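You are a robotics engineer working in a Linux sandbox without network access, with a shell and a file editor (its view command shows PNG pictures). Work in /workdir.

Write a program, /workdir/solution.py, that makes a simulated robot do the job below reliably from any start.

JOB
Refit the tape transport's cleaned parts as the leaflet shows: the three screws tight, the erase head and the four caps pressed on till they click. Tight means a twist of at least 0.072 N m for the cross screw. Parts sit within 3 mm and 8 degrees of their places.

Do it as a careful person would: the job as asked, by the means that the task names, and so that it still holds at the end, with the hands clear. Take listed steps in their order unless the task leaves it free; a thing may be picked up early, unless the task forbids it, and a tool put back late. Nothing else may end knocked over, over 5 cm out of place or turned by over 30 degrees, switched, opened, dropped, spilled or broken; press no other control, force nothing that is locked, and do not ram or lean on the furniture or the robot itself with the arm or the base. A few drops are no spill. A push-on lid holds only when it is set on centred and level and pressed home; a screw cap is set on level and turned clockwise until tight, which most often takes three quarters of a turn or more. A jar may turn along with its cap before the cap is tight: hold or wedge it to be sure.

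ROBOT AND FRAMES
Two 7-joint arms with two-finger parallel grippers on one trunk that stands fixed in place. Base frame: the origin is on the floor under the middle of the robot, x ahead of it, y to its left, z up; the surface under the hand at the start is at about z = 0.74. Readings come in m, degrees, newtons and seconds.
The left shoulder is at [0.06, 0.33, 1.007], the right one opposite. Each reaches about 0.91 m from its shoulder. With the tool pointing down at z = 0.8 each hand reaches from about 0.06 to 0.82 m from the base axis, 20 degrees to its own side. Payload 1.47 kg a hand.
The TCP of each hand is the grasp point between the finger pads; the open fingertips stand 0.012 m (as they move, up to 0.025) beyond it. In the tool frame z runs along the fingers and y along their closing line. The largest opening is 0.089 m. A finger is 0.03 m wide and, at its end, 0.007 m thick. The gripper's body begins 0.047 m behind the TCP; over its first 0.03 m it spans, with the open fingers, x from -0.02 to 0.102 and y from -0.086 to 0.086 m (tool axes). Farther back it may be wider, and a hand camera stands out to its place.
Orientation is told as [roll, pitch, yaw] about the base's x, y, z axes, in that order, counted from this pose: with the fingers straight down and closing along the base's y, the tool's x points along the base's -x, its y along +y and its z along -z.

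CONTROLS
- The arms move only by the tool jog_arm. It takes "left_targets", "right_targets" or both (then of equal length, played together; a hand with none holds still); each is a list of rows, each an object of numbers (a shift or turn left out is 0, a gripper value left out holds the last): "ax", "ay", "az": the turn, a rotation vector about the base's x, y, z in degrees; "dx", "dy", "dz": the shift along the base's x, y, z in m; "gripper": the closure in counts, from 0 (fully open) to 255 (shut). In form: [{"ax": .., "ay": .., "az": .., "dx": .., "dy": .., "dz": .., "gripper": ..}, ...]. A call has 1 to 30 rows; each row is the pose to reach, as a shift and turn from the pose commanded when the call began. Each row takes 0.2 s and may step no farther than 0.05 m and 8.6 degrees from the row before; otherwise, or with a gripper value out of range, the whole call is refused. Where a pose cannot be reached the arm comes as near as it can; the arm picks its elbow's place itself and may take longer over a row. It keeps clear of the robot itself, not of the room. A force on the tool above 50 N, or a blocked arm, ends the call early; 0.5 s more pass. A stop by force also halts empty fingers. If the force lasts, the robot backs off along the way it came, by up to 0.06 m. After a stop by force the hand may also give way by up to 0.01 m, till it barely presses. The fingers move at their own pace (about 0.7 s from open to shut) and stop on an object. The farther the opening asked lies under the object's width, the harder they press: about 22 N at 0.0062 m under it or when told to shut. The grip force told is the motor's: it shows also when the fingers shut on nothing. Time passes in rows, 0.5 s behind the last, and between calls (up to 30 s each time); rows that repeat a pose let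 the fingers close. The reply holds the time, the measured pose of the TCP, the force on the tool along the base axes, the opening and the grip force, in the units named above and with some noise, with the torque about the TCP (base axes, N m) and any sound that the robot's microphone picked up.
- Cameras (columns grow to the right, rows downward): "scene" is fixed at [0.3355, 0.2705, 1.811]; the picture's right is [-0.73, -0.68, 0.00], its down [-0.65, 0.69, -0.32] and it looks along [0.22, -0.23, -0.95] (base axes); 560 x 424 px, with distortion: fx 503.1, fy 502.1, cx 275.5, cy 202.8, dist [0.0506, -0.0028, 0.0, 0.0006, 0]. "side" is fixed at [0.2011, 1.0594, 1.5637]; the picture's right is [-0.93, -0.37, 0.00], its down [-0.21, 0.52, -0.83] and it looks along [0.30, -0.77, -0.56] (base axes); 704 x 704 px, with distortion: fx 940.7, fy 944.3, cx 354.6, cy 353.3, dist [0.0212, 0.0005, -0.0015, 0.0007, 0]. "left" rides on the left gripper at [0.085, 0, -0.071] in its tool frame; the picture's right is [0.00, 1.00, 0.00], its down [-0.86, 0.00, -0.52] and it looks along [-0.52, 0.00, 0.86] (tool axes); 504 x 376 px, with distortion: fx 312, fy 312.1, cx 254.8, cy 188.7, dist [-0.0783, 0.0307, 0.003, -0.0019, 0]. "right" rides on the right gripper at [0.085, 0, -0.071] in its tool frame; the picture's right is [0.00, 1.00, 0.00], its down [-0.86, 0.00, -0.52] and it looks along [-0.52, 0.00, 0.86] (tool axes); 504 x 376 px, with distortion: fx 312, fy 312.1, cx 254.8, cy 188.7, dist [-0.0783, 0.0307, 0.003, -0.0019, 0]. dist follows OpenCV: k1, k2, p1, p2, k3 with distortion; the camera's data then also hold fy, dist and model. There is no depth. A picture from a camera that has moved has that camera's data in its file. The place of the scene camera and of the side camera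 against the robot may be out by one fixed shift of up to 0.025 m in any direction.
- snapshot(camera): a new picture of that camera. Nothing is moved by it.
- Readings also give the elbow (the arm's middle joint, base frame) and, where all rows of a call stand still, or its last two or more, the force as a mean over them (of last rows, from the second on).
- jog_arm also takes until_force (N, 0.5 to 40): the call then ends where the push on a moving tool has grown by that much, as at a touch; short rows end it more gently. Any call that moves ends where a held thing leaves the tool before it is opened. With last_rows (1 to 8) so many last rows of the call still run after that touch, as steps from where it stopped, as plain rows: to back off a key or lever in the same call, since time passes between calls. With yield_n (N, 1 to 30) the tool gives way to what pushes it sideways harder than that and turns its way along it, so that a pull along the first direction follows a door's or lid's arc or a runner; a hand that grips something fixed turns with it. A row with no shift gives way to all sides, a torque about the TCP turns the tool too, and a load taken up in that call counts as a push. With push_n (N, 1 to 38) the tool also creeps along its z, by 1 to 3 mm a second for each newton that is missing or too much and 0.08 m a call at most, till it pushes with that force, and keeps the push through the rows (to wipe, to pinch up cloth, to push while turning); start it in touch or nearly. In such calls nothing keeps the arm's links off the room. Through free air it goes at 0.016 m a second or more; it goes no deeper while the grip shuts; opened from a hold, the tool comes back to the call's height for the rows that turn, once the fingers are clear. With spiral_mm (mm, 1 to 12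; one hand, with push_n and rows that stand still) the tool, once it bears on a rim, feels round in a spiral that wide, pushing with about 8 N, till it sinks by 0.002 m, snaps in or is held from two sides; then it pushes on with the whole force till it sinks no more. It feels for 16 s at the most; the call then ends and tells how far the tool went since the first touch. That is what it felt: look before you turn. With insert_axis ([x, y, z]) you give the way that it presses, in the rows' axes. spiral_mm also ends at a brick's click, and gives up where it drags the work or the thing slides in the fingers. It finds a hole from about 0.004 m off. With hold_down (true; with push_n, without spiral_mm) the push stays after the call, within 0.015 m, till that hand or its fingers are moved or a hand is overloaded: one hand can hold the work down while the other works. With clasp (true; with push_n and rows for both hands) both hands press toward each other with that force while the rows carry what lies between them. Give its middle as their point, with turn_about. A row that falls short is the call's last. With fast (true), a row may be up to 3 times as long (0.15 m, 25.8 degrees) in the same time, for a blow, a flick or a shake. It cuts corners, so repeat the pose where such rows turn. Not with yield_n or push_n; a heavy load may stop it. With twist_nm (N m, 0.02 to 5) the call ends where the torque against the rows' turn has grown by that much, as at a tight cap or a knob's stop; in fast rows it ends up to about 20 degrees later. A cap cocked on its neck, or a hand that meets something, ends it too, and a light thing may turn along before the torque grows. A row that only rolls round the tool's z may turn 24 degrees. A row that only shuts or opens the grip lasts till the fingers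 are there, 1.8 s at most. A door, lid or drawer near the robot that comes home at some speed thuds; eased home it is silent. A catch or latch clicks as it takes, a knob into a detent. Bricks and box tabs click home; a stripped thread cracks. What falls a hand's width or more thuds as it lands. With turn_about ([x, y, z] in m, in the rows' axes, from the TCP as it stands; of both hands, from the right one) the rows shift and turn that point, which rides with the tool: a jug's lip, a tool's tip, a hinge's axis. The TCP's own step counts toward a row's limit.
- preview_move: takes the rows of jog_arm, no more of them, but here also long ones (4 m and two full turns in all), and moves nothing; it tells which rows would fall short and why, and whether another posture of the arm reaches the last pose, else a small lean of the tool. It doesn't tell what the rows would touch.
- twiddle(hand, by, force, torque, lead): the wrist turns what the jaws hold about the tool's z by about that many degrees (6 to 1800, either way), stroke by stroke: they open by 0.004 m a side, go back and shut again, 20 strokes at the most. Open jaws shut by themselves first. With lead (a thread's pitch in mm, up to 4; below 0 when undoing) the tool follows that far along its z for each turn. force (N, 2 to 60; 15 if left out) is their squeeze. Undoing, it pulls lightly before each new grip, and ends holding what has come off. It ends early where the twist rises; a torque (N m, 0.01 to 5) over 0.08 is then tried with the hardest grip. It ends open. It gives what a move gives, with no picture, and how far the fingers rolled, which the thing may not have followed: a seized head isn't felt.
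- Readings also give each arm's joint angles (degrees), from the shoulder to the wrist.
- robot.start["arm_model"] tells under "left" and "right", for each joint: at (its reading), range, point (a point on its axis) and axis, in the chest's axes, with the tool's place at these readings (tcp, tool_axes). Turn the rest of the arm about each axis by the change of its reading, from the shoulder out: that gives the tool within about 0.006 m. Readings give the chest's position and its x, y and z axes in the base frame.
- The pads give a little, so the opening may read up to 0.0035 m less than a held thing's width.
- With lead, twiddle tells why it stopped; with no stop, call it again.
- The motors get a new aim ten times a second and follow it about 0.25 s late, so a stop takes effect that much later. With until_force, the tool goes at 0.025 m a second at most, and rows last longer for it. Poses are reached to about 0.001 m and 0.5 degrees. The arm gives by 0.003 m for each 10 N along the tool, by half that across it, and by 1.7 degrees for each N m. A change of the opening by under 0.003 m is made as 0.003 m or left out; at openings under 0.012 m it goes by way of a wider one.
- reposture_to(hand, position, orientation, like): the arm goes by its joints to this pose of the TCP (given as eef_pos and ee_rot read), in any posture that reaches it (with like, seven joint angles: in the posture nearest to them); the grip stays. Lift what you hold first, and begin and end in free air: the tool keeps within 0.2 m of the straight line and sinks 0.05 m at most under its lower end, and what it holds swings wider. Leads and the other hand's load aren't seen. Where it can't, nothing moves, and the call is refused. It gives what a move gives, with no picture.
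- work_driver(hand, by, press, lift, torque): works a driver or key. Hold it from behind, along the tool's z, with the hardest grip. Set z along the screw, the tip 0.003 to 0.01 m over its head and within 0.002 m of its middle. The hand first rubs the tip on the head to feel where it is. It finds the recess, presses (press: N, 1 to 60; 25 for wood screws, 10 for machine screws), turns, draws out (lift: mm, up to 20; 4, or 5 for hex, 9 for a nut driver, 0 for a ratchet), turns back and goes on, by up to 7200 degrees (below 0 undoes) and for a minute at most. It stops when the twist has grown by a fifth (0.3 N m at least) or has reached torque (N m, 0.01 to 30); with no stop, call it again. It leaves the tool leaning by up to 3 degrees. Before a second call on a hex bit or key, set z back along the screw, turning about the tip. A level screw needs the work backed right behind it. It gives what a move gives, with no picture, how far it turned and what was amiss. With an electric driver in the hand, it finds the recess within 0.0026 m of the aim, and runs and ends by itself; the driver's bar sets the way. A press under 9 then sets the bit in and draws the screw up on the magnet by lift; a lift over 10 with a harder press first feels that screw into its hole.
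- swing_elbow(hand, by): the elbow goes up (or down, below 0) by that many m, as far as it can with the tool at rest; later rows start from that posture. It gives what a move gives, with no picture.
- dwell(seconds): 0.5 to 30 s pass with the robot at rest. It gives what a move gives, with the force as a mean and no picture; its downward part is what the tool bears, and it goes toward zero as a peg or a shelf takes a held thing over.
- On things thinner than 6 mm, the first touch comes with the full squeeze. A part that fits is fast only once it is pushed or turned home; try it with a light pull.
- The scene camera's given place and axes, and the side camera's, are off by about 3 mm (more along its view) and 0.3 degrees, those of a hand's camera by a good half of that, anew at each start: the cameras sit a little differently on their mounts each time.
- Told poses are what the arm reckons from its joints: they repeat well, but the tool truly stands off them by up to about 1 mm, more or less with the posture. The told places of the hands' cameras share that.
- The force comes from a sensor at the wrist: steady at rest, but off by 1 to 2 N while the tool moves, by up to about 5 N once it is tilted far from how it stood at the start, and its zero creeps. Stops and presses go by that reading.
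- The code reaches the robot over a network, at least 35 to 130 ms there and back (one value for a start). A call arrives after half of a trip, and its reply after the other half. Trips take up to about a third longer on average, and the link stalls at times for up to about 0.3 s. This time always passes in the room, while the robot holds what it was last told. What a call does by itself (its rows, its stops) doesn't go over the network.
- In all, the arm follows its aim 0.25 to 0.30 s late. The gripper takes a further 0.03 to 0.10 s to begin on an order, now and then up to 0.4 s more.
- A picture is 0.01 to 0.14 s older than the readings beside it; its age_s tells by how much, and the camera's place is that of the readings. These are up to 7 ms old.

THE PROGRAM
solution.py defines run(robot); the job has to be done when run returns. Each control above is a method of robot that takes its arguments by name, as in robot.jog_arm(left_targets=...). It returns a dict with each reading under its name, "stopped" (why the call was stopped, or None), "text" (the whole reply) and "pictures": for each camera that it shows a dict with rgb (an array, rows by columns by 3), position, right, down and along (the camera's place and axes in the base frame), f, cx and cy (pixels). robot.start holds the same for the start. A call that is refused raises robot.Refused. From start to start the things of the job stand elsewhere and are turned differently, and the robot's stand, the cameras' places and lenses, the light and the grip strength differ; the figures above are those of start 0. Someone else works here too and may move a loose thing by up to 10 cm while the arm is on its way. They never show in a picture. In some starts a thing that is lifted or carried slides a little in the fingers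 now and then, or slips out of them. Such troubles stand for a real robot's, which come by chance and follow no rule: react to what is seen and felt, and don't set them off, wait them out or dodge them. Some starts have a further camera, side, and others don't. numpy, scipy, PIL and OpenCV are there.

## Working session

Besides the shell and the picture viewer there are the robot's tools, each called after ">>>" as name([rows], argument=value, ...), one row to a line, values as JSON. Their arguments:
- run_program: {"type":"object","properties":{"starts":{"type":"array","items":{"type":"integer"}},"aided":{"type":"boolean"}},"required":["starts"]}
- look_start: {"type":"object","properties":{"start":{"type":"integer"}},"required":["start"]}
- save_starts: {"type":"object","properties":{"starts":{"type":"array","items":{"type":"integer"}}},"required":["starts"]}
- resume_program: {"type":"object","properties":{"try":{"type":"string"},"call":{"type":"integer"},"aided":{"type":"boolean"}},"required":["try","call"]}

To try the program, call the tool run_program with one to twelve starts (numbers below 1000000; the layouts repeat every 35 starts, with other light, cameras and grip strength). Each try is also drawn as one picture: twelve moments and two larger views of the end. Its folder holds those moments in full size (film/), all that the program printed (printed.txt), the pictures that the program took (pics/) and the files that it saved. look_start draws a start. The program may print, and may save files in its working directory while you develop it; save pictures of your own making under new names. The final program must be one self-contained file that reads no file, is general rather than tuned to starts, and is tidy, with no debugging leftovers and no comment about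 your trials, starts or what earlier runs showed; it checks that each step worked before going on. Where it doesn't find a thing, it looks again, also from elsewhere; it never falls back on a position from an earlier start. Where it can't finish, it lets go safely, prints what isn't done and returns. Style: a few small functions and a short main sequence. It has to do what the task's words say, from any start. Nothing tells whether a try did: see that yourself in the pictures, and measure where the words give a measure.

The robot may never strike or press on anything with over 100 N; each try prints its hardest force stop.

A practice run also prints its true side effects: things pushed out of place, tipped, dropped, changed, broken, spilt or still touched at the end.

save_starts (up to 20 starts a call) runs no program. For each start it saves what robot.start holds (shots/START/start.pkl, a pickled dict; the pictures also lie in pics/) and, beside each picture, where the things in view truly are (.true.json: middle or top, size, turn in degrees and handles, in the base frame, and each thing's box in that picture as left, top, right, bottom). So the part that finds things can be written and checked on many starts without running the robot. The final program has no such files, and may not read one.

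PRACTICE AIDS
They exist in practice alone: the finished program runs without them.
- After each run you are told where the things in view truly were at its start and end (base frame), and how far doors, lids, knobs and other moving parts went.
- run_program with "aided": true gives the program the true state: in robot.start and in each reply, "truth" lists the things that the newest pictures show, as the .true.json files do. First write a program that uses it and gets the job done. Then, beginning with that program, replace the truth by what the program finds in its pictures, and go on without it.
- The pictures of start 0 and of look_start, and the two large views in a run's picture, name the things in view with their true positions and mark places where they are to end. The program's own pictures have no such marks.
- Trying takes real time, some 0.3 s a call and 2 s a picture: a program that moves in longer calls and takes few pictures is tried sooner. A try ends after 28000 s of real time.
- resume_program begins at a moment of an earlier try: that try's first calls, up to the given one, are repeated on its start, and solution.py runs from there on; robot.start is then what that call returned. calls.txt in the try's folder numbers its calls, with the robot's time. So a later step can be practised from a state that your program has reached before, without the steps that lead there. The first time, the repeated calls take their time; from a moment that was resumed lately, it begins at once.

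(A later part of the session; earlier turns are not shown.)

```bash
cd /workdir; cat src/00_head.py src/25_kinds.py src/27_bench.py
```

```text
"""Refits the cleaned parts of a tape transport in the order of its leaflet."""
import collections
import copy
import functools
import itertools

import cv2
import numpy as np
from scipy.spatial.transform import Rotation

MM = 0.001
X, Y, Z = np.eye(3)


class Trouble(Exception):
    """A step did not work out; the message says what was seen or felt."""


# ---------------------------------------------------------------- poses

def turn(axis, degrees):
    """The pose that only turns about an axis."""
    out = np.eye(4)
    out[:3, :3] = Rotation.from_rotvec(np.asarray(axis, float) * degrees, degrees=True).as_matrix()
    return out


def shift(vector):
    """The pose that only shifts."""
    out = np.eye(4)
    out[:3, 3] = vector
    return out


def at(x, y, z):
    """A shift given in mm."""
    return shift(np.array([x, y, z]) * MM)


def raised(pose, millimetres):
    return at(0, 0, millimetres) @ pose


def apply(pose, points):
    """Points carried by one pose or by each of many."""
    moved_points = np.atleast_2d(points) @ np.swapaxes(pose[..., :3, :3], -1, -2) + pose[..., None, :3, 3]
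    return moved_points[..., 0, :] if np.ndim(points) == 1 else moved_points


def inverse(pose):
    return np.linalg.inv(pose)


def unit(vectors):
    return vectors / np.sqrt(dot(vectors, vectors) + 1e-24)[..., None]


def difference(start, goal):
    """Shift and rotation vector (radians), both in base axes, that lead from one pose to another."""
    spin = Rotation.from_matrix(goal[:3, :3] @ start[:3, :3].T).as_rotvec()
    return np.r_[goal[:3, 3] - start[:3, 3], spin]


def moved(pose, step):
    """The pose after a step as difference() gives it."""
    out = shift(pose[:3, 3] + step[:3])
    out[:3, :3] = Rotation.from_rotvec(step[3:]).as_matrix() @ pose[:3, :3]
    return out


def dot(a, b):
    return np.einsum("...i,...i", a, b)


def angle(a, b):
    """Degrees between two directions."""
    return np.degrees(np.arccos(np.clip(dot(unit(a), unit(b)), -1, 1)))


# ---------------------------------------------------------------- the parts and how they can be held

UPRIGHT, UPSIDE_DOWN, ON_SIDE, ON_FACE = np.eye(4), turn(X, 180), turn(Y, 90), turn(X, 90)
PAD_SPOTS = [(0, 11), (0, 7), (0, 4), (0, 2)] + [(side * x, depth) for side in (-1, 1) for x, depth in ((7, 5), (12, 3.9))]


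class Kind:
    """A sort of part: the ways it may lie or lean, the turns that leave it the same, and its holds.

    A hold is the pose of the spot between the pads, with y along their closing line, and the width there in mm."""

    def __init__(self, name, shape, count, holds, rests=(UPRIGHT,), leans=(), fold=24, reversible=False):
        self.name, self.shape, self.count, self.holds = name, shape, count, holds
        self.rests, self.leans, self.fold = list(rests), list(leans), fold
        flips = [UPRIGHT, shift(shape.middle) @ turn(Y, 180) @ shift(-shape.middle)][:1 + reversible]
        self.turns = np.array([turn(Z, 360 * i / fold) @ flip for i in range(fold) for flip in flips])

    def yaws(self, rest, step):
        """The different directions in which it can lie in a given way."""
        return [0] if self.fold > 2 and abs(rest[2, 2]) > 0.9 else range(0, 360, step)

    def levelled(self, pose):
        """The same pose of a round part, with its y axis level."""
        return pose @ turn(Z, np.degrees(np.arctan2(pose[2, 1], pose[2, 0]))) if self.fold > 2 else pose

    def leaning(self, pose):
        """Whether it could not stay in such a pose on level ground."""
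        return bool(min(angle((self.levelled(pose) @ self.turns)[:, 2, :3], rest[2, :3]).min() for rest in self.rests) > 4)

    def grips(self):
        """Poses of the part in the tool's frame, with the width and a cost for each."""
        rows = []
        for rank, (hold, width) in enumerate(self.holds):
            jaws, body = fingers(width * MM + 0.002), palm(width * MM)
            pitches = [0] if abs(hold[2, 1]) > 0.9 else np.arange(0, 360, 7.5)
            for pitch, (x, depth) in itertools.product(pitches, PAD_SPOTS):
                grip = at(x, 0, fingertip(width * MM) / MM - depth) @ turn(Y, pitch) @ inverse(hold)
                points, tips = apply(grip, self.shape.edge_points[::3]), apply(inverse(grip), jaws.feet)
                gap = min(jaws.distance(points).min(), self.shape.distance(tips).min())
                if gap > 0.3 * MM and body.distance(points).min() > 0:
                    end_on = dot(unit(grip[:3, 3] - CAMERA[:3, 3]), grip[:3, 2]) ** 8
                    rows.append((grip, width * MM, abs(x) / 20 + 3 / depth + 2 * end_on + rank / 2 / len(self.holds)))
        return [np.array(column) for column in zip(*rows)]


def endwise(length):
    """Holds by the two ends, either way round."""
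    return [(at(0, 0, length / 2) @ turn(X, way), length) for way in (90, -90)]


def crosswise(spot, *widths):
    """Holds across a block, each way round."""
    return [(spot @ turn(Z, 90 * i), widths[i % 2]) for i in range(4)]


TRANSPORT = Kind("chassis", CHASSIS, 1, [], fold=1)
SCREWDRIVER = Kind("screwdriver", DRIVER, 1, [], [turn(Y, 86.9)], fold=1)
HEAD_DRUM = Kind("head drum", DRUM, 1, [(at(0, 0, 6) @ turn(Z, yaw), 57.5) for yaw in range(0, 180, 15)], fold=2)
TAKE_UP_REEL = Kind("take-up reel", reel(WHITE), 1, [(at(0, 0, 17), 19.1)])
SUPPLY_REEL = Kind("supply reel", reel(BLACK), 1, [(at(0, 0, 17), 19.1)])
AUDIO_HEAD = Kind("audio head", AUDIO, 1, crosswise(at(-3, 0, 25), 15.5, 17), [UPRIGHT, ON_FACE, inverse(ON_FACE)], fold=1)
IDLER_WHEEL = Kind("idler wheel", IDLER, 1, [(at(0, 0, 7), 32)], reversible=True)
THRUST_WASHER = Kind("thrust washer", WASHER, 2, [(at(0, 0, 1), 22), (at(0, 0, 2.4), 22)])
ERASE_HEAD = Kind("erase head", ERASE, 1, [(at(0, 0, 23) @ turn(Z, yaw) @ at(x, 0, 0), width) for x in (0, 4.5, -4.5)
                                           for yaw, width in ((0, 13.6), (90, 17.6))],
                  [ON_FACE, ON_SIDE, UPSIDE_DOWN, UPRIGHT], fold=2)
RETAINING_CAP = Kind("retaining cap", CAP, 4, [(at(0, 0, height), 13.7) for height in (7, 5, 9.5)] + endwise(11),
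                     [UPRIGHT, UPSIDE_DOWN, ON_SIDE])
PINCH_ROLLER = Kind("pinch roller", PINCH, 1, [(at(0, 0, 13), 20.9), endwise(20)[0]], [UPRIGHT, ON_SIDE], reversible=True)
GUIDE_ROLLER = Kind("guide roller", GUIDE, 3, [(at(0, 0, 12), 16), (at(0, 0, 19), 16), endwise(22)[0]],
                    [UPRIGHT, ON_SIDE], reversible=True)
CROSS_SCREW = Kind("screw", SCREW, 3, [(at(0, 0, 17.7), 8.4), (at(0, 0, 4), 4.2), *endwise(19.3)],
                   [turn(Y, 82.5)], [turn(Y, 130)])
LOOSE_KINDS = [SCREWDRIVER, HEAD_DRUM, TAKE_UP_REEL, SUPPLY_REEL, AUDIO_HEAD, IDLER_WHEEL, THRUST_WASHER, ERASE_HEAD,
               RETAINING_CAP, PINCH_ROLLER, GUIDE_ROLLER, CROSS_SCREW]


class Thing:
    """One part and where it was last seen."""

    def __init__(self, kind, pose, merit=0.0):
        self.kind, self.shape, self.pose, self.merit = kind, kind.shape, pose, merit

    @property
    def middle(self):
        return apply(self.pose, self.shape.middle)


class Seat:
    """A part's place on the chassis.

    The part first meets its post or hole `entry` mm higher and finds it from `play` mm aside; it is felt in with
    `force` N and let go `drop` mm early. `base` is the seat of the part through which it goes."""

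    def __init__(self, name, kind, pose, entry, play=1.2, force=6, drop=0, clicks=False, base=None):
        self.name, self.kind, self.pose, self.entry, self.play = name, kind, pose, entry, play
        self.force, self.drop, self.clicks, self.base = force, drop, clicks, base


def on_post(name, kind, post_name, height, **options):
    x, y, top, _ = POSTS[post_name]
    return Seat(name, kind, at(x, y, height), top + 1.5 - height, **options)


DRUM_SEAT = Seat("head drum", HEAD_DRUM, at(-20, 42, 16), 16.3, 0.7)
AUDIO_SEAT = Seat("audio head", AUDIO_HEAD, at(48, 58, 6), 7, 0.5, force=4)
SCREW_SEATS = [Seat(name, CROSS_SCREW, at(*place), 12, 0.6, force=2.5, drop=3.5, base=base) for name, place, base in (
    ("audio head's screw", (64, 58, 5.9), AUDIO_SEAT), ("left drum screw", (-38, 42, 15.9), DRUM_SEAT),
    ("right drum screw", (-2, 42, 15.9), DRUM_SEAT))]
LATER_SEATS = [Seat("erase head", ERASE_HEAD, at(-95, 56, 0), 10, 0.6, force=9, drop=-2, clicks=True),
               *(on_post(name, GUIDE_ROLLER, name, 0.55) for name in POSTS if "guide" in name),
               *(on_post(f"{name} washer", THRUST_WASHER, name, 0.55, force=4, drop=2.5) for name in ("supply", "take-up")),
               on_post("supply reel", SUPPLY_REEL, "supply", 2.55), on_post("take-up reel", TAKE_UP_REEL, "take-up", 2.55),
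               on_post("pinch roller", PINCH_ROLLER, "pinch", 0.55), on_post("idler wheel", IDLER_WHEEL, "idler", 0.55),
               *(on_post(f"{name} cap", RETAINING_CAP, name, POSTS[name][2] - 7.5, force=9, drop=-1, clicks=True)
                 for name in ("supply", "idler", "take-up", "pinch"))]


# ---------------------------------------------------------------- the bench

TABLE_TOP, MAT_TOP, PLATE_TOP = 0.74, 0.7479, 0.7795


class Relief:
    """The heights of all that stands on the table, on a 1 mm grid."""
    CORNER, SIZE = np.array([0.15, -0.95]), (1000, 1800)

    def __init__(self, heights):
        self.heights = heights

    def cells(self, points):
        return np.clip(np.rint((points[..., :2] - self.CORNER) / MM).astype(np.int32), 0, np.array(self.SIZE, np.int32) - 1)

    def under(self, points):
        cells = self.cells(points)
        return self.heights[cells[..., 0], cells[..., 1]]

    def clearance(self, points):
        """How far the lowest of the points stays above it."""
        return (points[..., 2] - self.under(points)).min(-1)

    def widened(self, radius):
        disc = cv2.getStructuringElement(cv2.MORPH_ELLIPSE if abs(radius) < 10 else cv2.MORPH_RECT, (2 * abs(radius) + 1,) * 2)
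        return Relief((cv2.dilate if radius > 0 else cv2.erode)(self.heights, disc))

    def plus(self, items):
        """The relief with more (shape, pose) standing on it."""
        heights = self.heights.copy()
        faces = [corners for shape, pose in items for solid in placed(pose, shape.solids) for corners, _ in solid]
        for corners in faces:
            normal = unit(np.cross(corners[1] - corners[0], corners[2] - corners[1]))
            if normal[2] > 0.1:
                cells = self.cells(corners)
                low, high = cells.min(0), cells.max(0) + 1
                inside = cv2.fillConvexPoly(np.zeros(high - low, np.uint8), (cells - low)[:, ::-1].copy(), 1)
                x, y = np.ogrid[low[0]:high[0], low[1]:high[1]]
                face = (normal @ corners[0] - normal[:2] @ self.CORNER - (normal[0] * x + normal[1] * y) * MM) / normal[2]
                patch = heights[low[0]:high[0], low[1]:high[1]]
                np.maximum(patch, inside * np.minimum(face, corners[:, 2].max()), out=patch)
        return Relief(heights)


def ground_grid(step, height):
    """Points all over the table, at one height."""
    return np.stack(np.broadcast_arrays(*np.ogrid[0.22:0.96:step, -0.76:0.68:step], height), -1)


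def find_mat(views):
    grid = ground_grid(0.004, MAT_TOP)
    votes = np.zeros(grid.shape[:2], np.float32)
    for view in views:
        green = sample(tints(view), view.project(grid))[..., 0] < 0.1
        votes += view.shows(grid.reshape(-1, 3)).reshape(votes.shape) * np.where(green, 1, -1)
    cover = cv2.blur(votes, (215, 70), borderType=cv2.BORDER_CONSTANT)
    if cover.max() < 0.05:
        raise Trouble("the mat is not in sight")
    return fit_mat(shift(grid.reshape(-1, 3)[cover.argmax()]), views)


def fit_mat(guess, views):
    return fit(MAT, guess, views, leeway((8, 8, 0.05), (0.01, 0.01, 1)), (8, 5, 3, 2, 1.5, 1))[0]


class Bench:
    """What is known of the table: the mat and its holders, the chassis, the loose parts and the fitted ones."""

    def __init__(self, mat, arms=()):
        self.mat, self.arms, self.chassis, self.loose, self.fitted = mat, arms, None, [], {}
        self.hints, self.clicked, self.chance = {}, False, np.random.default_rng(0)
        table = Relief(np.full(Relief.SIZE, TABLE_TOP, np.float32))
        self.bare = table.plus([(MAT, mat), (HOLDERS, mat), (SURROUNDINGS, mat)])

    def assembly(self):
        """The chassis and the parts fitted to it, as (shape, pose)."""
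        if self.chassis is None:
            return []
        return [(CHASSIS, self.chassis)] + [(part.shape, self.chassis @ part.pose) for part in self.fitted.values()]

    def home(self, seat):
        """Where a part belongs."""
        if seat.base:
            return self.chassis @ self.fitted[seat.base].pose @ inverse(seat.base.pose) @ seat.pose
        return self.chassis @ seat.pose

    def missing(self, kind):
        return kind.count - sum(part.kind is kind for part in [*self.loose, *self.fitted.values()])

    def others(self, but=None):
        return [(thing.shape, thing.pose) for thing in self.loose if thing is not but]

    def relief(self, but=None):
        return self.bare.plus(self.assembly() + self.others(but))

    def evidence(self, view):
        """The colour odds of a view, blanked where it shows the hand, known things or no table."""
        size = view.image.shape[:2]
        pixels = np.indices(size).reshape(2, -1)[::-1].T
        floor = view.on_plane(pixels, TABLE_TOP)
        back = inverse(self.mat)
        eye, spots = apply(back, view.eye), apply(back, floor)
        blank = (spots[:, 0] < -0.405) | (spots[:, 1] > 0.6) | SURROUNDINGS.hides(eye, spots)
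        on_plate, covers = np.zeros_like(blank), [(HOLDERS.solids, self.mat)]
        if self.chassis is not None:
            for height in np.linspace(MAT_TOP, PLATE_TOP, 4):
                point = view.eye + (floor - view.eye) * (height - view.eye[2]) / (TABLE_TOP - view.eye[2])
                beyond = (abs(apply(inverse(self.chassis), point)[:, :2]) - [0.12, 0.085]).max(1)
                blank |= beyond < 0.002
            on_plate = beyond < -0.002
            covers += [(CHASSIS.solids[2:], self.chassis)] + [(shape.solids, pose) for shape, pose in self.assembly()[1:]]
        off_mat = np.uint8(~MAT.hides(eye, spots - 0.001 * Z))
        odds = colour_odds(view, off_mat.reshape(size), on_plate.reshape(size)) * (on_plate | ~blank).reshape(size)
        for solids, pose in covers + [(shape.solids, pose) for shape, pose in view.screens]:
            blank_out(odds, view, solids, pose)
        return odds


def blank_out(odds, view, solids, pose):
    cover = np.zeros(odds.shape[1:], np.uint8)
    for solid in solids:
        corners = apply(pose, np.vstack([solid[0][0], solid[1][0]]))
        if ((corners - view.eye) @ view.pose[:3, 2]).min() > 0.04:
            cv2.fillConvexPoly(cover, cv2.convexHull(np.int32(np.rint(view.project(corners)))), 1)
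    odds[:, cv2.dilate(cover, np.ones((5, 5), np.uint8)) > 0] = 0


# ---------------------------------------------------------------- finding things

def colour_merit(shape, poses, seen, most=2000):
    """For each pose, the log odds of the shape's colours summed over its skin in mm2, and the area in sight."""
    every = 1 + len(shape.skin_points) // most
    points, sizes = apply(poses, shape.skin_points[::every]), every * shape.skin_sizes[::every]
    normals = shape.skin_normals[::every] @ poses[:, :3, :3].transpose(0, 2, 1)
    colours = shape.skin_colours[::every] - 1 + len(TINTS) * (normals[..., 2] < 0.5)
    merit, area = 0, 1e-6
    for view, odds in seen:
        column, row = np.moveaxis(np.rint(view.project(points)).astype(int), -1, 0)
        inside = (column >= 0) & (column < odds.shape[2]) & (row >= 0) & (row < odds.shape[1])
        values = odds[colours, row * inside, column * inside] * inside
        facing = 1.5 * sizes * np.maximum(dot(normals, unit(view.eye - points)), 0) ** 2 * (values != 0)
        merit, area = merit + (facing * values).sum(1), area + facing.sum(1)
    return merit, area


def laid(shape, rest, places, ground):
    """Poses of a shape that rests on the ground at places given as x, y, yaw and two tilts."""
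    poses = np.tile(np.eye(4), (len(places), 1, 1))
    poses[:, :3, :3] = Rotation.from_euler("zxy", places[:, 2:], degrees=True).as_matrix() @ rest[:3, :3]
    poses[:, :2, 3] = places[:, :2] - (poses[:, :3, :3] @ shape.middle)[:, :2]
    poses[:, 2, 3] = -ground.clearance(apply(poses, shape.feet))
    return poses


def settle(shape, rest, spot, yaw, seen, ground, uneven):
    """The place near a spot where a shape lies low and best suits the colours seen."""
    chance = np.random.default_rng(0)
    spread = np.array([0.004 + shape.radius / 4] * 2 + [30] + [20 * uneven] * 2)
    places = np.array([[*spot[:2], yaw, 0, 0]] * 12)
    for _ in range(8 + 4 * uneven):
        places = np.vstack([places, np.repeat(places, 6, 0) + chance.normal(size=(72, 5)) * spread])
        poses = laid(shape, rest, places, ground)
        merit, area = colour_merit(shape, poses, seen, 280)
        unrest = np.hypot(*places[:, 3:].T) / 400 + apply(poses, shape.middle)[:, 2] / 0.02
        order = np.argsort(area.mean() * unrest - merit)[:12]
        places, spread = places[order], spread * (0.76 if uneven else 0.68)
    return places[:1] if merit[order[0]] > 0.3 * area[order[0]] else None


def recognise(kind, spot, seen, ground, thorough=False):
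    """The likeliest way in which a part lies near a spot, or None if it is not there."""
    shape, big, best = kind.shape, bool(kind.shape.radius > 0.05), None
    seen = [pair for pair in seen if pair[0].shows(spot[None], -10 - 100 * big)[0]]
    seen = sorted(seen, key=lambda pair: np.linalg.norm(pair[0].eye - spot))[:3 + 3 * big]
    if not seen:
        return None
    nearby = spot + np.random.default_rng(0).uniform(-1, 1, (300, 3)) * shape.radius
    uneven = bool(not big and np.ptp(ground.under(nearby)) > 0.002)
    for rest, yaw in ((rest, yaw) for rest in kind.rests + kind.leans * uneven for yaw in kind.yaws(rest, 90)):
        place = settle(shape, rest, spot, yaw, seen, ground, uneven)
        for tilted in range(0 if place is None else 1 + uneven):
            pose = laid(shape, rest, place * [1, 1, 1, tilted, tilted], ground)[0]
            slack = leeway((2, 2, 1.5), 8) if tilted else leeway((3, 3, 0.2), (0.1, 0.1, 10))
            guesses = around(pose, 5 if big else 2) if big or thorough else [pose]
            pose, agreement = best_fit(shape, guesses, [view for view, _ in seen], slack, (6, 4, 4) * big + (3, 2, 1.5, 1, 1))
            if tilted and np.ptp(ground.under(apply(pose, 1.2 * shape.feet - 0.2 * shape.middle))) < 0.002:
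                continue
            merit, area = (value[0] for value in colour_merit(shape, pose[None], seen))
            total = (merit + 6 * shape.gap / MM * (agreement - 0.25).sum()) / len(seen) * (0.93 if tilted else 1)
            if agreement.mean() > 0.24 and merit > 0.5 * area and total > (best.merit if best else 0.17 * shape.skin_sizes.sum()):
                best = Thing(kind, kind.levelled(pose), total)
                best.note = agreement.mean(), merit / area, not tilted  # dev
    return best


def hot_spots(kind, seen, ground, count):
    """Where the main colour of a part shows most."""
    shape, grid = kind.shape, ground_grid(0.002, 0.0)
    grid[..., 2] = np.minimum(ground.under(grid), PLATE_TOP) + (0.032 if kind is TRANSPORT else min(shape.radius / 2, 0.01))
    colour = np.bincount(shape.skin_colours - 1, shape.skin_sizes * np.maximum(shape.skin_normals @ kind.rests[0][2, :3], 0)).argmax()
    total, looks = np.zeros((2, *grid.shape[:2]), np.float32)
    for view, odds in seen:
        columns, rows = np.float32(view.project(grid)).transpose(2, 0, 1)
        values = cv2.remap(odds[colour::len(TINTS)].max(0), columns, rows, cv2.INTER_NEAREST)
        total, looks = total + np.maximum(values, -1), looks + (values != 0)
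    heat = cv2.GaussianBlur(total / np.maximum(looks, 1.5), (0, 0), min(shape.radius / 0.008, 8 + 20 * (kind is TRANSPORT)))
    for _ in range(count):
        spot = grid.reshape(-1, 3)[heat.argmax()]
        if heat.max() < 0.1:
            return
        heat[np.linalg.norm(grid[..., :2] - spot[:2], axis=2) < 1.1 * shape.radius] = 0
        yield spot


def find_all(wanted, seen, ground):
    """Finds parts of the wanted kinds, the plainest first, and blanks them out of what was seen."""
    def support(thing):
        return colour_merit(thing.shape, thing.pose[None], seen)[0][0]

    candidates = [recognise(kind, spot, seen, ground) for kind in dict.fromkeys(wanted)
                  for spot in hot_spots(kind, seen, ground, 2 * wanted.count(kind) + 1)]
    found = []
    for thing, first in [(thing, support(thing)) for thing in sorted(filter(None, candidates), key=lambda thing: -thing.merit)]:
        if sum(other.kind is thing.kind for other in found) < wanted.count(thing.kind) and support(thing) > 0.6 * first > 0:
            found.append(thing)
            for view, odds in seen:
                blank_out(odds, view, thing.shape.solids, thing.pose)
    return found


def take_stock(bench, views):
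    """Finds the chassis and all loose parts anew."""
    bench.chassis, bench.loose = None, []
    found = find_all([TRANSPORT], [(view, bench.evidence(view)) for view in views], bench.bare)
    if not found:
        raise Trouble("the chassis is not in sight")
    bench.chassis = found[0].pose
    seen, ground = [(view, bench.evidence(view)) for view in views], bench.relief().widened(-1)
    for kinds in (LOOSE_KINDS[:-1], LOOSE_KINDS, LOOSE_KINDS):
        bench.loose += find_all([kind for kind in kinds for _ in range(bench.missing(kind))], seen, ground)
    bench.hints = {kind: list(hot_spots(kind, seen, ground, 3 + bench.missing(kind))) for kind in LOOSE_KINDS if bench.missing(kind)}
```

```bash
cd /workdir; cat src/30_arm.py src/40_plan.py
```

```text
# ---------------------------------------------------------------- arms

DOWN = turn(Y, 180)
FULL = 0.0888


def facing(yaw, tilt=0):
    """The tool pointing down with its camera toward a compass direction; a tilt turns the camera's side up."""
    return turn(Z, yaw + 180) @ turn(Y, tilt) @ DOWN


def swing(a, b, axis):
    """Degrees from one direction to another about an axis."""
    return np.degrees(np.arctan2(dot(np.cross(a, b), axis), dot(a, b)))


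def apart(a, b):
    """How far two poses differ: the shift, with the turn counted at 0.1 m from its axis."""
    return np.linalg.norm(difference(a, b) * [1, 1, 1, 0.1, 0.1, 0.1])


def between(start, goal, step=0.045):
    """Evenly spaced poses after the start, up to the goal."""
    way = difference(start, goal)
    count = int(np.ceil(max(np.linalg.norm(way[:3]) / step, np.degrees(np.linalg.norm(way[3:])) / 8, 1)))
    return [moved(start, way * (i + 1) / count) for i in range(count)]


def at_least(poses, height):
    """Poses lifted to a height, where they lie lower."""
    poses = poses.copy()
    poses[..., 2, 3] = np.maximum(poses[..., 2, 3], height)
    return poses


def row_of(numbers):
    return dict(zip(("dx", "dy", "dz", "ax", "ay", "az"), map(float, [*numbers[:3], *np.degrees(numbers[3:])])))


def body_points(opening):
    """Points all over the gripper's body, its camera and the wrist."""
    return np.vstack([points for shape in (palm(opening), WRIST) for points in (shape.edge_points, shape.skin_points)])


class Arm:
    """One arm with its hand and camera. What it holds is a Thing with a pose in the tool's frame."""

    def __init__(self, robot, side):
        self.robot, self.side, self.reply = robot, side, robot.start
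        self.sign = 1 if side == "left" else -1
        shoulder = robot.start["arm_model"][side]["point"][0]
        self.shoulder = robot.start["chest position"] + np.dot(shoulder, robot.start["chest axes"])
        self.parking = at(550, 450 * self.sign, 1030) @ facing(0)
        self.aim, self.mount = self.pose, CAMERA
        self.bench = self.other = self.held = None

    def read(self, name):
        return np.array(self.reply[f"{self.side}_{name}"])

    @property
    def pose(self):
        roll, pitch, yaw = self.read("ee_rot")
        return shift(self.read("eef_pos")) @ turn(Z, yaw) @ turn(Y, pitch) @ turn(X, roll) @ DOWN

    @property
    def width(self):
        return round(float(self.read("width")), 4)

    def bearing(self, point):
        return swing(X, (point - self.shoulder) * [1, 1, 0], Z)

    def joints(self, poses):
        """Joint angles that give tool poses with the elbow straight up, and how far the arm is stretched."""
        upper, lower, z = 0.2977, 0.3512, poses[..., :3, 2]
        hub = poses[..., :3, 3] - 0.2468 * z - self.shoulder
        forearm = unit(hub * [1, 1, 0])
        for _ in range(8):
            lever = unit(forearm - z * dot(forearm, z)[..., None])
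            wrist = hub - 0.076 * lever
            out, span = unit(wrist * [1, 1, 0]), np.linalg.norm(wrist, axis=-1)
            slope, excess = np.arccos(wrist[..., 2] / span), (upper ** 2 - lower ** 2) / span
            lift = slope - np.arccos(np.clip((span + excess) / (2 * upper), -1, 1)) - 0.1773
            dip = slope + np.arccos(np.clip((span - excess) / (2 * lower), -1, 1)) + 0.2225
            forearm = out * np.sin(dip)[..., None] + Z * np.cos(dip)[..., None]
        angles = [swing(X, out, Z), np.degrees(lift), 0 * lift, np.degrees(dip - lift),
                  swing(np.cross(Z, out), np.cross(lever, z), forearm), angle(forearm, z), swing(lever, poses[..., :3, 0], z)]
        return np.stack(angles, -1) * np.where(np.arange(7) % 2, 1, -self.sign), span

    def effort(self, poses, margin=0):
        """A cost for each tool pose; endless at full stretch, by the other arm, or with a straight or wound-up wrist."""
        angles, span = self.joints(poses)
        _, _, _, _, twist, bend, roll = np.moveaxis(abs(angles), -1, 0)
        side = np.minimum(self.sign * poses[..., 1, 3], self.sign * (poses[..., 1, 3] - 0.25 * poses[..., 1, 2]))
        possible = ((span < 0.645 - 0.005 * margin) & (span > 0.25) & (twist < 140 - 30 * margin) & (bend > 12 + 6 * margin)
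                    & (roll < 170 - 10 * margin) & (side > 0.02 * margin - 0.25))
        return np.where(possible, (span / 0.645) ** 20 + (twist / 90) ** 2 + (20 / (bend + 1)) ** 2 + (roll / 150) ** 2, np.inf)

    def call(self, control, **arguments):
        self.reply = getattr(self.robot, control)(**arguments)
        if self.bench and any(sound in self.reply["text"].partition("heard:")[2] for sound in ("click", "snap")):
            self.bench.clicked = True
        return self.reply["stopped"]

    def jog(self, poses, opening=None, **options):
        """Moves through poses; gives why it stopped early, if it did."""
        grip = {} if opening is None else {"gripper": int(round(np.clip(255 * (1 - opening / FULL), 0, 255)))}
        for batch in (poses[first:first + 30] for first in range(0, len(poses), 30)):
            rows = [row_of(difference(self.aim, pose)) | grip for pose in batch]
            stopped = self.call("jog_arm", **{f"{self.side}_targets": rows}, **options)
            if not options and not stopped and apart(self.pose, batch[-1]) > 0.012:
                stopped = "it fell short"
            if stopped:
                way = unit(difference(self.aim, batch[-1])[:3])
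                self.aim = shift(way * (way @ difference(self.aim, self.pose)[:3])) @ self.aim if options else self.pose
                return stopped
            self.aim = batch[-1]
        return None

    def move(self, poses, opening=None):
        stopped = self.jog(poses, opening)
        if stopped and not self.reply["stopped"] and apart(self.pose, poses[-1]) < 0.03:
            stopped = self.jog(between(self.aim, poses[-1]) + [poses[-1]], opening)
        if stopped:
            raise Trouble(f"the {self.side} arm stopped: {stopped}")

    def go(self, goal, opening=None, step=0.02):
        """Goes straight through free air and comes to rest at the goal."""
        self.move(between(self.aim, goal, step) + [goal] * 2, opening)
        for waited in (False, True, True):
            if apart(self.pose, goal) > 0.002:
                self.aim = self.pose if waited else self.aim
                self.move(between(self.aim, goal) + [goal] * 2)

    def touch(self, goal, force, step=0.001):
        """Goes straight toward the goal till it meets that force; tells whether it did."""
        return bool(self.jog(between(self.aim, goal, step) + [goal], until_force=force))

    def grip(self, opening):
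        """Sets the fingers, after taking off any load under which the arm has given way."""
        if apart(self.pose, self.aim) > 0.002:
            self.move([self.pose] * 2)
        self.move([self.aim] * 2, opening)

    def align(self, goal, point=np.zeros(3), tolerance=0.0004):
        """Comes down to a pose again and again, as each arrival errs anew, till a point on the tool is over its place."""
        errors = []
        for _ in range(7):
            self.move(between(self.aim, raised(goal, 3), 0.01) + [goal] * 2)
            errors.append((apply(self.pose, point) - apply(goal, point)) * [1, 1, 0])
            if np.linalg.norm(errors[-1]) < tolerance:
                return
            if len(errors) % 2 == 0:
                self.aim = shift(0.6 * np.mean(errors[-2:], axis=0)) @ self.aim

    def sweep(self, start, goal, winding):
        """Poses from one to another that tilt and roll the tool evenly, with so many extra turns."""
        ends = []
        for pose in (start, goal):
            tilt, bearing = Rotation.align_vectors([pose[:3, 2]], [-Z])[0], self.bearing(pose[:3, 3])
            roll = (swing(X, tilt.inv().apply(pose[:3, 0]), Z) - bearing + 180) % 360 - 180
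            ends.append(np.r_[pose[:3, 3], tilt.as_rotvec(degrees=True), bearing + roll + 360 * winding * len(ends)])
        way = ends[1] - ends[0]
        count = int(np.ceil(max(np.linalg.norm(way[:3]) / 0.045, (np.linalg.norm(way[3:6]) + abs(way[6])) / 8, 1)))
        return [shift(step[:3]) @ turn(step[3:6], 1) @ facing(step[6]) for step in np.linspace(*ends, count + 1)[1:]]

    def route(self, goal, opening):
        """Poses that lead up, across and down to a goal, clear of all that stands on the table."""
        ground, points = self.bench.relief().widened(10), [fingers(opening).feet, body_points(opening)]
        points = np.vstack(points + ([apply(self.held.pose, self.held.shape.feet)] if self.held else []))
        for detour, level, winding in itertools.product((0, 1), np.arange(0.8, 1.1, 0.025), (0, 1, -1)):
            start, end = at_least(self.aim, level), at_least(goal, level)
            middle = shift([0.52, (start[1, 3] + end[1, 3]) / 2, max(level, 0.9)]) @ facing(0)
            across = self.sweep(start, middle, 0) + self.sweep(middle, end, winding) if detour else self.sweep(start, end, winding)
            poses = np.array([start] + across)
            smooth = abs(np.diff(self.joints(poses)[0], axis=0)).max() < 30 and np.isfinite(self.effort(poses[1:])).all()
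            if smooth and ground.clearance(apply(poses, points)).min() > 0.012:
                up = between(self.aim, start, 0.03) + [start] if start[2, 3] > self.aim[2, 3] else []
                return up + across + [end] * bool(end[2, 3] > goal[2, 3])
        raise Trouble(f"the {self.side} arm has no free way")

    def travel(self, goal, opening=None):
        """Goes to a pose anywhere over the table, once the other arm is out of the way."""
        if not self.other.held and goal is not self.parking:
            self.other.park()
        self.move(self.route(goal, max(self.width, opening or 0)), opening)
        self.go(goal, step=0.03)

    def park(self):
        if apart(self.aim, self.parking) > 0.02:
            self.travel(self.parking)
            if abs(self.read("joint angles")[2]) > 30:
                self.reposture(self.parking)

    def reposture(self, goal):
        """Goes to a pose by the joints, ending with the elbow straight up."""
        orientation = Rotation.from_matrix((goal @ DOWN)[:3, :3]).as_euler("xyz", degrees=True)
        stopped = self.call("reposture_to", hand=self.side, position=goal[:3, 3].tolist(),
                            orientation=orientation.tolist(), like=self.joints(goal)[0].tolist())
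        self.aim = self.pose if stopped else goal

    def look(self):
        """A view through the hand's camera; the arm is to be at rest."""
        picture = self.robot.snapshot(camera=self.side)["pictures"][self.side]
        return View(picture, self.pose @ self.mount, [(fingers(self.width), self.pose), (palm(FULL), self.pose)])

    def calibrate(self):
        """Measures how the camera sits on the hand, by the open fingers in its picture; gives that view."""
        view = self.look()
        view.screens, screens = [], view.screens
        steps = itertools.product((0, -2.5, 2.5), (0, -2.5, 2.5), (0, -3, 3, -6, 6))
        guesses = [shift(view.pose[:3, :3] @ step * MM) @ self.pose for step in steps]
        hand, agreement = best_fit(fingers(self.width), guesses, [view], leeway(3, 0.2), (4, 3, 2, 1.5, 1, 1, 1), 1)
        if agreement.mean() < 0.25:
            raise Trouble(f"the {self.side} camera does not show the fingers")
        self.mount = inverse(hand) @ view.pose
        view.pose, view.screens = self.pose @ self.mount, screens
        return view


# ---------------------------------------------------------------- choosing how to hold and carry

OPEN_BY, RELEASE_BY = 0.009, 0.005


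class Room:
    """Tells how well a hand fits in among the things on the table."""

    def __init__(self, bench, but=None):
        self.arms, self.relief = bench.arms, bench.relief(but)
        self.snug, self.ample, self.wide = (self.relief.widened(radius) for radius in (1, 3, 9))

    def crowding(self, tools, openings):
        """A cost for how near the hand comes to things; endless where it would touch them."""
        jaws = np.vstack([fingers(opening).edge_points for opening in openings])
        jaws = apply(np.float32(tools), np.float32(jaws[jaws[:, 2] > jaws[:, 2].max() - 0.03][::3]))
        cost = np.where(self.relief.clearance(jaws) < -0.0005, np.inf, 0)
        left = np.isfinite(cost)
        jaws, body = jaws[left], apply(np.float32(tools[left]), np.float32(body_points(max(openings))))
        cost[left] = (np.where(self.snug.clearance(body) < 0.001, np.inf, 0) + 3 * (self.wide.clearance(body) < 0.003)
                      + 8 * (self.ample.clearance(body) < 0.001) + 8 * (self.snug.clearance(jaws) < -0.0005)
                      + np.clip(0.5 - self.ample.clearance(jaws) / 0.002, 0, 2))
        return cost

    def strain(self, tools, *openings):
        """For each arm, a cost for each tool pose with the fingers at these openings; endless where it cannot be taken."""
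        size, tools = tools.shape[:-2], tools.reshape(-1, 4, 4)
        tilt, skew = angle(tools[:, :3, 2], -Z), abs(angle(tools[:, :3, 1], Z) - 90)
        cost, left = np.full((2, len(tools)), np.inf), (tilt < 68) & (skew < 25)
        for row, arm in zip(cost, self.arms):
            row[left] = (arm.effort(tools[left], 1) + arm.effort(at_least(tools[left], 0.865), 1)) / 2
        left = np.flatnonzero(np.isfinite(cost).any(0))
        for batch in np.array_split(left, 1 + len(left) // 500):
            cost[:, batch] += (tilt[batch] / 45) ** 2 + (skew[batch] / 10) ** 2 + self.crowding(tools[batch], openings)
        return cost.reshape(2, *size)

    def holding(self, kind, pose, spare):
        """The cost of holding a part at a pose and opening the fingers by so much: by arm, turn and grip."""
        grips, widths, _ = kind.grips
        tools = (pose @ kind.turns)[:, None] @ inverse(grips)
        cost = np.empty((2, *tools.shape[:2]))
        for width in np.unique(widths):
            cost[..., widths == width] = self.strain(tools[:, widths == width], width, width + spare)
        return cost

    def resting_places(self, kind, near, rests=(), taken=()):
        """Poses in which a part can be laid down on free ground: near a point, and where both arms reach."""
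        grid, ground = ground_grid(0.01, 0.0).reshape(-1, 3), self.relief.plus(taken)
        level = ground.widened(40).under(grid) - ground.widened(-25).under(grid) < 0.001
        grid = grid[level & (ground.under(grid) < MAT_TOP + MM) & (grid[:, 0] > 0.4) & (grid[:, 0] < 0.72)]
        anchors = near[:2], (0.5, 0), (0.55, 0.2), (0.55, -0.2)
        spots = np.unique([grid[np.linalg.norm(grid[:, :2] - anchor, axis=1).argmin(), :2] for anchor in anchors], axis=0)
        return [laid(kind.shape, rest, np.array([[*spot, yaw, 0, 0]]), ground)[0]
                for spot in spots for rest in rests or kind.rests for yaw in kind.yaws(rest, 60)]


def cheapest(cost, what):
    if not np.isfinite(cost.min()):
        raise Trouble(f"no hand can get at the {what}")
    return np.unravel_index(cost.argmin(), cost.shape)


Move = collections.namedtuple("Move", "arm tool held width opening stop turn")


def plan(bench, part, goals, whim):
    """The next move of a part toward a goal (a seat, or a pose on the table).

    It goes by way of other stops if one grip won't do, or if it leans on something and so cannot be taken exactly."""
    kind, room = part.kind, Room(bench, part)
    leaning = kind.leaning(part.pose) and bool(part.middle[2] < PLATE_TOP)
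    grips, widths, own = kind.grips
    own = own + whim * bench.chance.random(len(own))

    def holding(stop):
        if isinstance(stop, Seat):
            return room.holding(kind, raised(bench.home(stop), stop.drop), RELEASE_BY) + (stop not in goals[:1])
        return room.holding(kind, stop, OPEN_BY) + 4 * kind.leaning(stop)

    spares = OPEN_BY, OPEN_BY / 2
    starts = np.array([room.holding(kind, part.pose, spare) + 2 * i for i, spare in enumerate(spares)])
    start, stops, ends = starts.min((0, 2)), list(goals), [holding(goal) for goal in goals]
    if leaning or (start + np.min(ends, (0, 2)) + own).min() > 10:
        stops += room.resting_places(kind, part.middle, kind.rests + [part.pose] * leaning)
        stops += [seat for seat in SCREW_SEATS[1:] if kind is CROSS_SCREW and seat not in bench.fitted]
        ends += [holding(stop) for stop in stops[len(goals):]]
    least = np.min(ends, 2)
    legs = np.array([(one + least + own).min((1, 2)) + 3 for one in least])
    to_go = np.where(np.arange(len(stops)) < len(goals), 0, np.inf)
    for _ in range(2):
        to_go = np.minimum(to_go, (legs + to_go).min(1))
    if leaning:
        to_go = np.minimum(to_go + [8 * isinstance(stop, Seat) for stop in stops], 20)
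    stop, side, grip = cheapest(start + least + own + to_go[:, None, None], kind.name)
    spare, first_turn = cheapest(starts[:, side, :, grip], kind.name)
    return Move(bench.arms[side], part.pose @ kind.turns[first_turn] @ inverse(grips[grip]), Thing(kind, grips[grip]),
                widths[grip], widths[grip] + spares[spare], stops[stop], kind.turns[ends[stop][side, :, grip].argmin()])


def nose_down(point, opening):
    """Tool poses, upright and tilted, that have the fingers' lowest point at a given one."""
    return np.array([shift(point) @ at(0, 0, 3.9) @ facing(yaw, tilt) @ at(12 * np.sign(tilt), 0, 3.9 - fingertip(opening) / MM)
                     for tilt in (0, 15, 30, 45) for yaw in range(0, 360, 15)])


def change_of_hands(bench):
    """A cost for bringing in an arm that is parked."""
    return np.array([[float(apart(arm.aim, arm.parking) < 0.02)] for arm in bench.arms])
```

```bash
cd /workdir; cat src/50_skills.py
```

```text
# ---------------------------------------------------------------- looking around

def set_up(robot):
    """Brings both arms to an easy posture, measures their cameras and finds the mat."""
    arms, views = (Arm(robot, "left"), Arm(robot, "right")), []
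    for arm in arms:
        arm.reposture(at(560, 330 * arm.sign, 1030) @ facing(0))
        arm.go(arm.aim, FULL)
        views.append(arm.calibrate())
        arm.go(arm.parking, step=0.045)
    bench = Bench(find_mat(views), arms)
    for arm, other in zip(arms, arms[::-1]):
        arm.bench, arm.other = bench, other
    return bench


def survey(bench):
    """Looks the whole table over, from slightly other places each time, and notes what lies where."""
    views, stray = [], bench.chance.uniform(-15, 15, 2)
    for arm in sorted(bench.arms, key=lambda arm: apart(arm.aim, arm.parking) < 0.02):
        for x, z, tilt, stations in ((-45, 182, 0, (400, 240, 80)), (80, 165, 22, (80, 240, 400))):
            for y in stations:
                pose = bench.mat @ at(x + stray[0], y * arm.sign + stray[1], z) @ facing(0, tilt)
                while not np.isfinite(arm.effort(pose, 1)):
                    pose = shift((arm.parking - pose)[:3, 3] * [0.05, 0.05, 0]) @ pose
                arm.travel(pose, FULL)
                views.append(arm.look())
    bench.mat = fit_mat(bench.mat, views)
    take_stock(bench, views)


def close_look(bench, spot, whim=0.5):
    """Two views of a spot from close by; the whim is how much chance has a say in their choice."""
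    choices = np.array(list(itertools.product((0.145, 0.17, 0.2, 0.24), (20, 0, 38, 55), range(0, 360, 20))))
    middles = np.array([shift(spot) @ facing(yaw, tilt) @ shift(-CAMERA[:3, 3] - distance * CAMERA[:3, 2])
                        for distance, tilt, yaw in choices])
    pairs, room = middles[:, None] @ np.array([at(0, -40, 0), at(0, 40, 0)]), Room(bench)
    rays = spot + unit(apply(pairs, CAMERA[:3, 3]) - spot)[:, :, None] * np.linspace(0.02, 0.07, 12)[:, None]
    cost = (room.strain(raised(pairs, -12), FULL).max(2) + change_of_hands(bench) + 3 * (room.relief.clearance(rays) < 0).sum(1)
            + choices[:, 0] / 0.02 + abs(choices[:, 1] - 20) / 15 + whim * bench.chance.random(len(choices))
            + [angle(middles[:, :3, 0], arm.aim[:3, 0]) / 90 for arm in bench.arms])
    side, best = cheapest(cost, "place to be looked at")
    arm, views = bench.arms[side], []
    for pose in sorted(pairs[best], key=lambda pose: apart(pose, arm.aim)):
        arm.travel(pose, FULL)
        views.append(arm.look())
    return views


def inspect(bench, kind, spot):
    """Looks closely for a part at a spot; what is seen replaces what was noted there."""
    seen = [(view, bench.evidence(view)) for view in close_look(bench, spot)]
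    bench.loose = [thing for thing in bench.loose if thing.kind is not kind or np.linalg.norm(thing.middle - spot) > 0.006]
    for (view, odds), (shape, pose) in itertools.product(seen, bench.others()):
        blank_out(odds, view, shape.solids, pose)
    part = recognise(kind, spot, seen, bench.relief().widened(-1), True)
    bench.loose += [part] if part else []
    return part


def locate(bench, kind):
    """A loose part of a kind, seen from close by just now."""
    for _ in range(3):
        for spot in bench.chance.permutation([thing.middle for thing in bench.loose if thing.kind is kind]):
            if part := inspect(bench, kind, spot):
                return part
        while bench.hints.get(kind):
            if part := inspect(bench, kind, bench.hints[kind].pop(0)):
                return part
        survey(bench)
    raise Trouble(f"no {kind.name} is to be seen")


def sight_chassis(bench, views, screens=(), base=None):
    """Corrects the place of the chassis, and of one part on it, by views in which more things stand in the way."""
    for view in views:
        view.screens += list(screens)
    plain = [copy.copy(view) for view in views]
    for view in plain:
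        view.screens = view.screens + bench.assembly()[1:]
    pose, agreement = best_fit(CHASSIS, around(bench.chassis, 2), plain, leeway((2, 2, 0.3), (0.05, 0.05, 1)), (4, 3, 2, 1.5, 1, 0.8))
    if agreement.mean() < 0.25:
        raise Trouble("the chassis is not where it was")
    bench.chassis = pose
    if base:
        part = bench.fitted[base]
        part.pose = inverse(pose) @ fit(part.shape, pose @ part.pose, views, leeway((0.4, 0.4, 0.02), (0.02, 0.02, 2)), (2, 1.5, 1, 0.8))[0]


def sight_load(arm, view):
    """How the held part sits in the hand, as a view shows it; its distance from the camera is taken as known."""
    guess, closing = arm.pose @ arm.held.pose, arm.pose[:3, 1]
    ray, pivot = unit(apply(guess, arm.held.shape.middle) - view.eye), shift(apply(arm.pose, fingertip(arm.width) * Z * 0.8))
    axes = np.array([np.cross(closing, ray), closing, ray])
    guesses = around(guess, 2.5, axes[:1]) + [pivot @ turn(closing, pitch) @ inverse(pivot) @ guess for pitch in (-12, 12)]
    slack = leeway((1, 0.5, 0.06), 0, axes.T) + leeway(0, (0.5, 2, 1), arm.pose)
    pose, agreement = best_fit(arm.held.shape, guesses, [view], slack, (3, 2, 1.5, 1, 1, 0.8))
    if agreement.mean() < 0.2:
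        raise Trouble(f"the {arm.held.kind.name} does not sit in the fingers as it was taken")
    return inverse(arm.pose) @ pose


# ---------------------------------------------------------------- handling

ATTEMPTS, PUSHES = 7, (16, 26, 36)


def take(arm, held, width, name):
    """Shuts the fingers on a part of known width."""
    arm.grip(0)
    if not -0.0036 < arm.width - width < 0.0022:
        arm.grip(max(width, arm.width) + OPEN_BY)
        raise Trouble(f"the fingers did not find the {name}")
    arm.held = held


def let_go(arm):
    arm.held = None
    arm.grip(max(arm.width + RELEASE_BY, 0.013))


def lift(arm, millimetres):
    arm.move(between(arm.aim, raised(arm.aim, millimetres), 0.012))


def pick(part, arm, tool, held, width, opening):
    arm.travel(raised(tool, 36), opening)
    if not arm.touch(raised(tool, 4), 5, 0.004):
        arm.touch(raised(tool, -0.7), 3)
    error = (inverse(arm.pose) @ tool)[:3, 3]
    if np.linalg.norm(error) > 0.0025:
        raise Trouble(f"the fingers met something beside the {part.kind.name}")
    take(arm, Thing(part.kind, shift(error * [1, 0, 1]) @ held.pose), width, part.kind.name)
    arm.bench.loose.remove(part)
    lift(arm, 36)


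def lay_down(arm, pose):
    """Sets the held part down at a pose."""
    tool, kind = pose @ inverse(arm.held.pose), arm.held.kind
    arm.travel(raised(tool, 14))
    arm.touch(raised(tool, -3), 4, 0.002)
    let_go(arm)
    arm.bench.loose.append(Thing(kind, kind.levelled(pose)))
    lift(arm, 30)


def feel_in(arm, tool, seat):
    """Lowers the held part onto its seat; where it lands on the rim, tries the likeliest place not yet tried."""
    foot, across, rim = arm.held.pose[:3, 3], unit(tool[:3, 1] * [1, 1, 0]), seat.entry
    places = arm.bench.chance.standard_t(5, (500, 2)) * MM @ [1.1 * np.cross(across, Z), 0.6 * across]
    neighbours = np.linalg.norm(places[:, None] - places, axis=2) < seat.play * MM
    odds, goal = np.ones(len(places)), tool
    for _ in range(14):
        arm.align(raised(goal, rim + 2.5), foot)
        mouth = raised(goal, seat.entry - 4)
        arm.jog(between(arm.aim, mouth, MM) + between(mouth, raised(goal, seat.drop - seat.force / 2), 2 * MM), until_force=seat.force)
        error = apply(arm.pose, foot) - apply(tool, foot)
        log("probe", error)  # dev
        if error[2] / MM < seat.entry - (3 if seat.clicks else min(seat.entry / 2, 6)):
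            return
        rim = np.clip(error[2] / MM, rim, seat.entry + 6)
        odds[np.linalg.norm((places - error)[:, :2], axis=1) < seat.play * MM] *= 0.2
        goal = shift(places[(neighbours @ odds).argmax()]) @ tool
    raise Trouble(f"the {seat.name} does not go in")


def push_home(arm):
    """Pushes straight down, harder and harder, till a click is heard. The arm gives outward, so it aims a little inward."""
    lever = arm.pose[:3, 3] - arm.shoulder
    way = lever * [1, 1, 0] * lever[2] / dot(lever[:2], lever[:2]) - Z
    for force in PUSHES:
        if not arm.bench.clicked:
            arm.touch(shift(way * (force + 14) * MM) @ arm.aim, force, 0.002)


def insert(arm, seat, symmetry):
    """Puts the held part over its post or into its hole."""
    bench = arm.bench
    for _ in range(2):
        arm.travel(raised(bench.home(seat) @ symmetry @ inverse(arm.held.pose), seat.entry + 9))
        view, before = arm.look(), arm.held.pose
        arm.held.pose = sight_load(arm, view)
        sight_chassis(bench, [view], [(arm.held.shape, arm.pose @ arm.held.pose)], seat.base)
        if apart(arm.held.pose, before) < 0.005:
            break
    bench.clicked = False
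    feel_in(arm, bench.home(seat) @ symmetry @ inverse(arm.held.pose), seat)
    swivel = (bench.chassis @ seat.pose - bench.home(seat))[:3, 3] * [1, 1, 0]
    if np.linalg.norm(swivel) > 0.0009:
        arm.touch(shift(swivel + 0.6 * MM * unit(swivel)) @ arm.aim, 4)
    if seat.clicks:
        push_home(arm)
    let_go(arm)
    lift(arm, 24)


def press(bench, seat):
    """Presses on a part with the shut fingers."""
    tools = nose_down(apply(bench.home(seat), seat.kind.shape.corners[:, 2].max() * Z), 0)
    turning = [angle(tools[:, :3, 0], arm.aim[:3, 0]) / 90 for arm in bench.arms]
    side, best = cheapest(Room(bench).strain(raised(tools, -1), 0) + change_of_hands(bench) + turning, seat.name)
    arm, tool = bench.arms[side], tools[best]
    arm.travel(raised(tool, seat.entry + 8))
    arm.grip(0)
    arm.touch(tool, 5, 0.002)
    push_home(arm)
    arm.go(raised(tool, 24), step=0.012)


def sight_seat(bench, seat):
    """The pose of the part that was put on a seat."""
    shape, play = seat.kind.shape, 2 if seat.base else 0.3
    for whim in (0.5, 5):
        views = close_look(bench, apply(bench.home(seat), shape.middle), whim)
        sight_chassis(bench, views, base=seat.base)
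        for view in views:
            view.screens += [(part.shape, bench.chassis @ part.pose) for other, part in bench.fitted.items() if other is not seat]
        guesses = [raised(bench.home(seat), height) for height in np.arange(0, 1 if seat.base else seat.entry, 3)]
        slack = leeway((0.6, 0.6, 0.6 if seat.base else 2), (play, play, 3))
        pose, agreement = best_fit(shape, guesses, views, slack, (3, 2, 1.5, 1, 1, 0.8)[bool(seat.base):])
        if agreement.mean() > 0.32:
            return pose
    raise Trouble(f"the {seat.name} is not on its seat")


def recover(bench):
    """After a trouble: backs off, and lays down what is held."""
    for arm in bench.arms:
        if arm.held and arm.width < 0.002:
            arm.held = None
        if arm.aim[2, 3] < 0.87:
            arm.go(at_least(arm.aim, 0.87), step=0.012)
        if arm.held:
            room, kind = Room(bench), arm.held.kind
            places = room.resting_places(kind, arm.aim[:3, 3], kind.rests + [facing(0) @ arm.held.pose])
            poses = np.array(places)[:, None] @ kind.turns
            cost = room.strain(raised(poses @ inverse(arm.held.pose), 2), arm.width + RELEASE_BY)[bench.arms.index(arm)]
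            lay_down(arm, poses[cheapest(cost + [[9 * kind.leaning(place)] for place in places], "table")])


def carry(bench, part, goals, whim):
    """Makes one move of a part toward a goal; gives the stop that it came to."""
    move = plan(bench, part, goals, whim)
    pick(part, *move[:5])
    if isinstance(move.stop, Seat):
        insert(move.arm, move.stop, move.turn)
    else:
        lay_down(move.arm, move.stop @ move.turn)
    return move.stop


def bring(bench, part, seat, whim):
    """Carries a part to its seat, changing grips on the way if need be; one that stands on its head is tipped over first."""
    kind = seat.kind
    for _ in range(5):
        goals = [seat]
        if (part.pose @ kind.turns)[:, 2, 2].max() < -0.9:
            slants = [turn(Y, slant) @ turn(Z, yaw) for slant in (97.5, 112.5) for yaw in (0, 90)[:1 + (kind.fold < 3)]]
            goals = Room(bench, part).resting_places(kind, part.middle, slants)
        stop = carry(bench, part, goals, whim)
        if stop is seat:
            return
        if isinstance(stop, Seat):
            bench.loose.append(part := Thing(kind, sight_seat(bench, stop)))
        else:
            part = inspect(bench, kind, bench.loose[-1].middle) or locate(bench, kind)
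    raise Trouble(f"the {kind.name} cannot be turned the right way up")


def misfit(bench, seat, tolerance):
    """Checks a part that was put on its seat, pressing it till it clicks if it should; gives it back if it sits wrong."""
    bench.fitted[seat] = part = Thing(seat.kind, seat.pose)
    for tries_left in range(2 * seat.clicks, -1, -1):
        if seat.clicks and bench.clicked:
            return None
        pose = sight_seat(bench, seat)
        if tries_left:
            press(bench, seat)
    marks = part.shape.middle + np.outer([-0.017, 0.017] if seat.kind.fold < 3 else [0], X)
    errors = (apply(pose, marks) - apply(bench.home(seat), marks)) / MM
    height, aside = errors[:, 2].mean(), np.hypot(*errors[:, :2].T).max()
    log("height", height, "aside", aside)  # dev
    if height < 1.8 and aside < (tolerance if seat.kind.fold < 3 else 2):
        part.pose = inverse(bench.chassis) @ raised(pose, -height)
        return None
    del bench.fitted[seat]
    bench.loose.append(Thing(seat.kind, seat.kind.levelled(pose)))
    return bench.loose[-1]


def refit(bench, seat):
    """Fits one part, with new tries where something goes wrong."""
    part, last = None, f"the {seat.name} sits askew"
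    for attempt in range(ATTEMPTS):
        try:
            bring(bench, part or locate(bench, seat.kind), seat, attempt / 2)
            if not (part := misfit(bench, seat, 0.8 + 0.2 * attempt)):
                return
        except Trouble as trouble:
            bench.fitted.pop(seat, None)
            part, last = None, trouble
            recover(bench)
            if attempt % 2 or bench.missing(seat.kind):
                survey(bench)
    raise Trouble(last)
```

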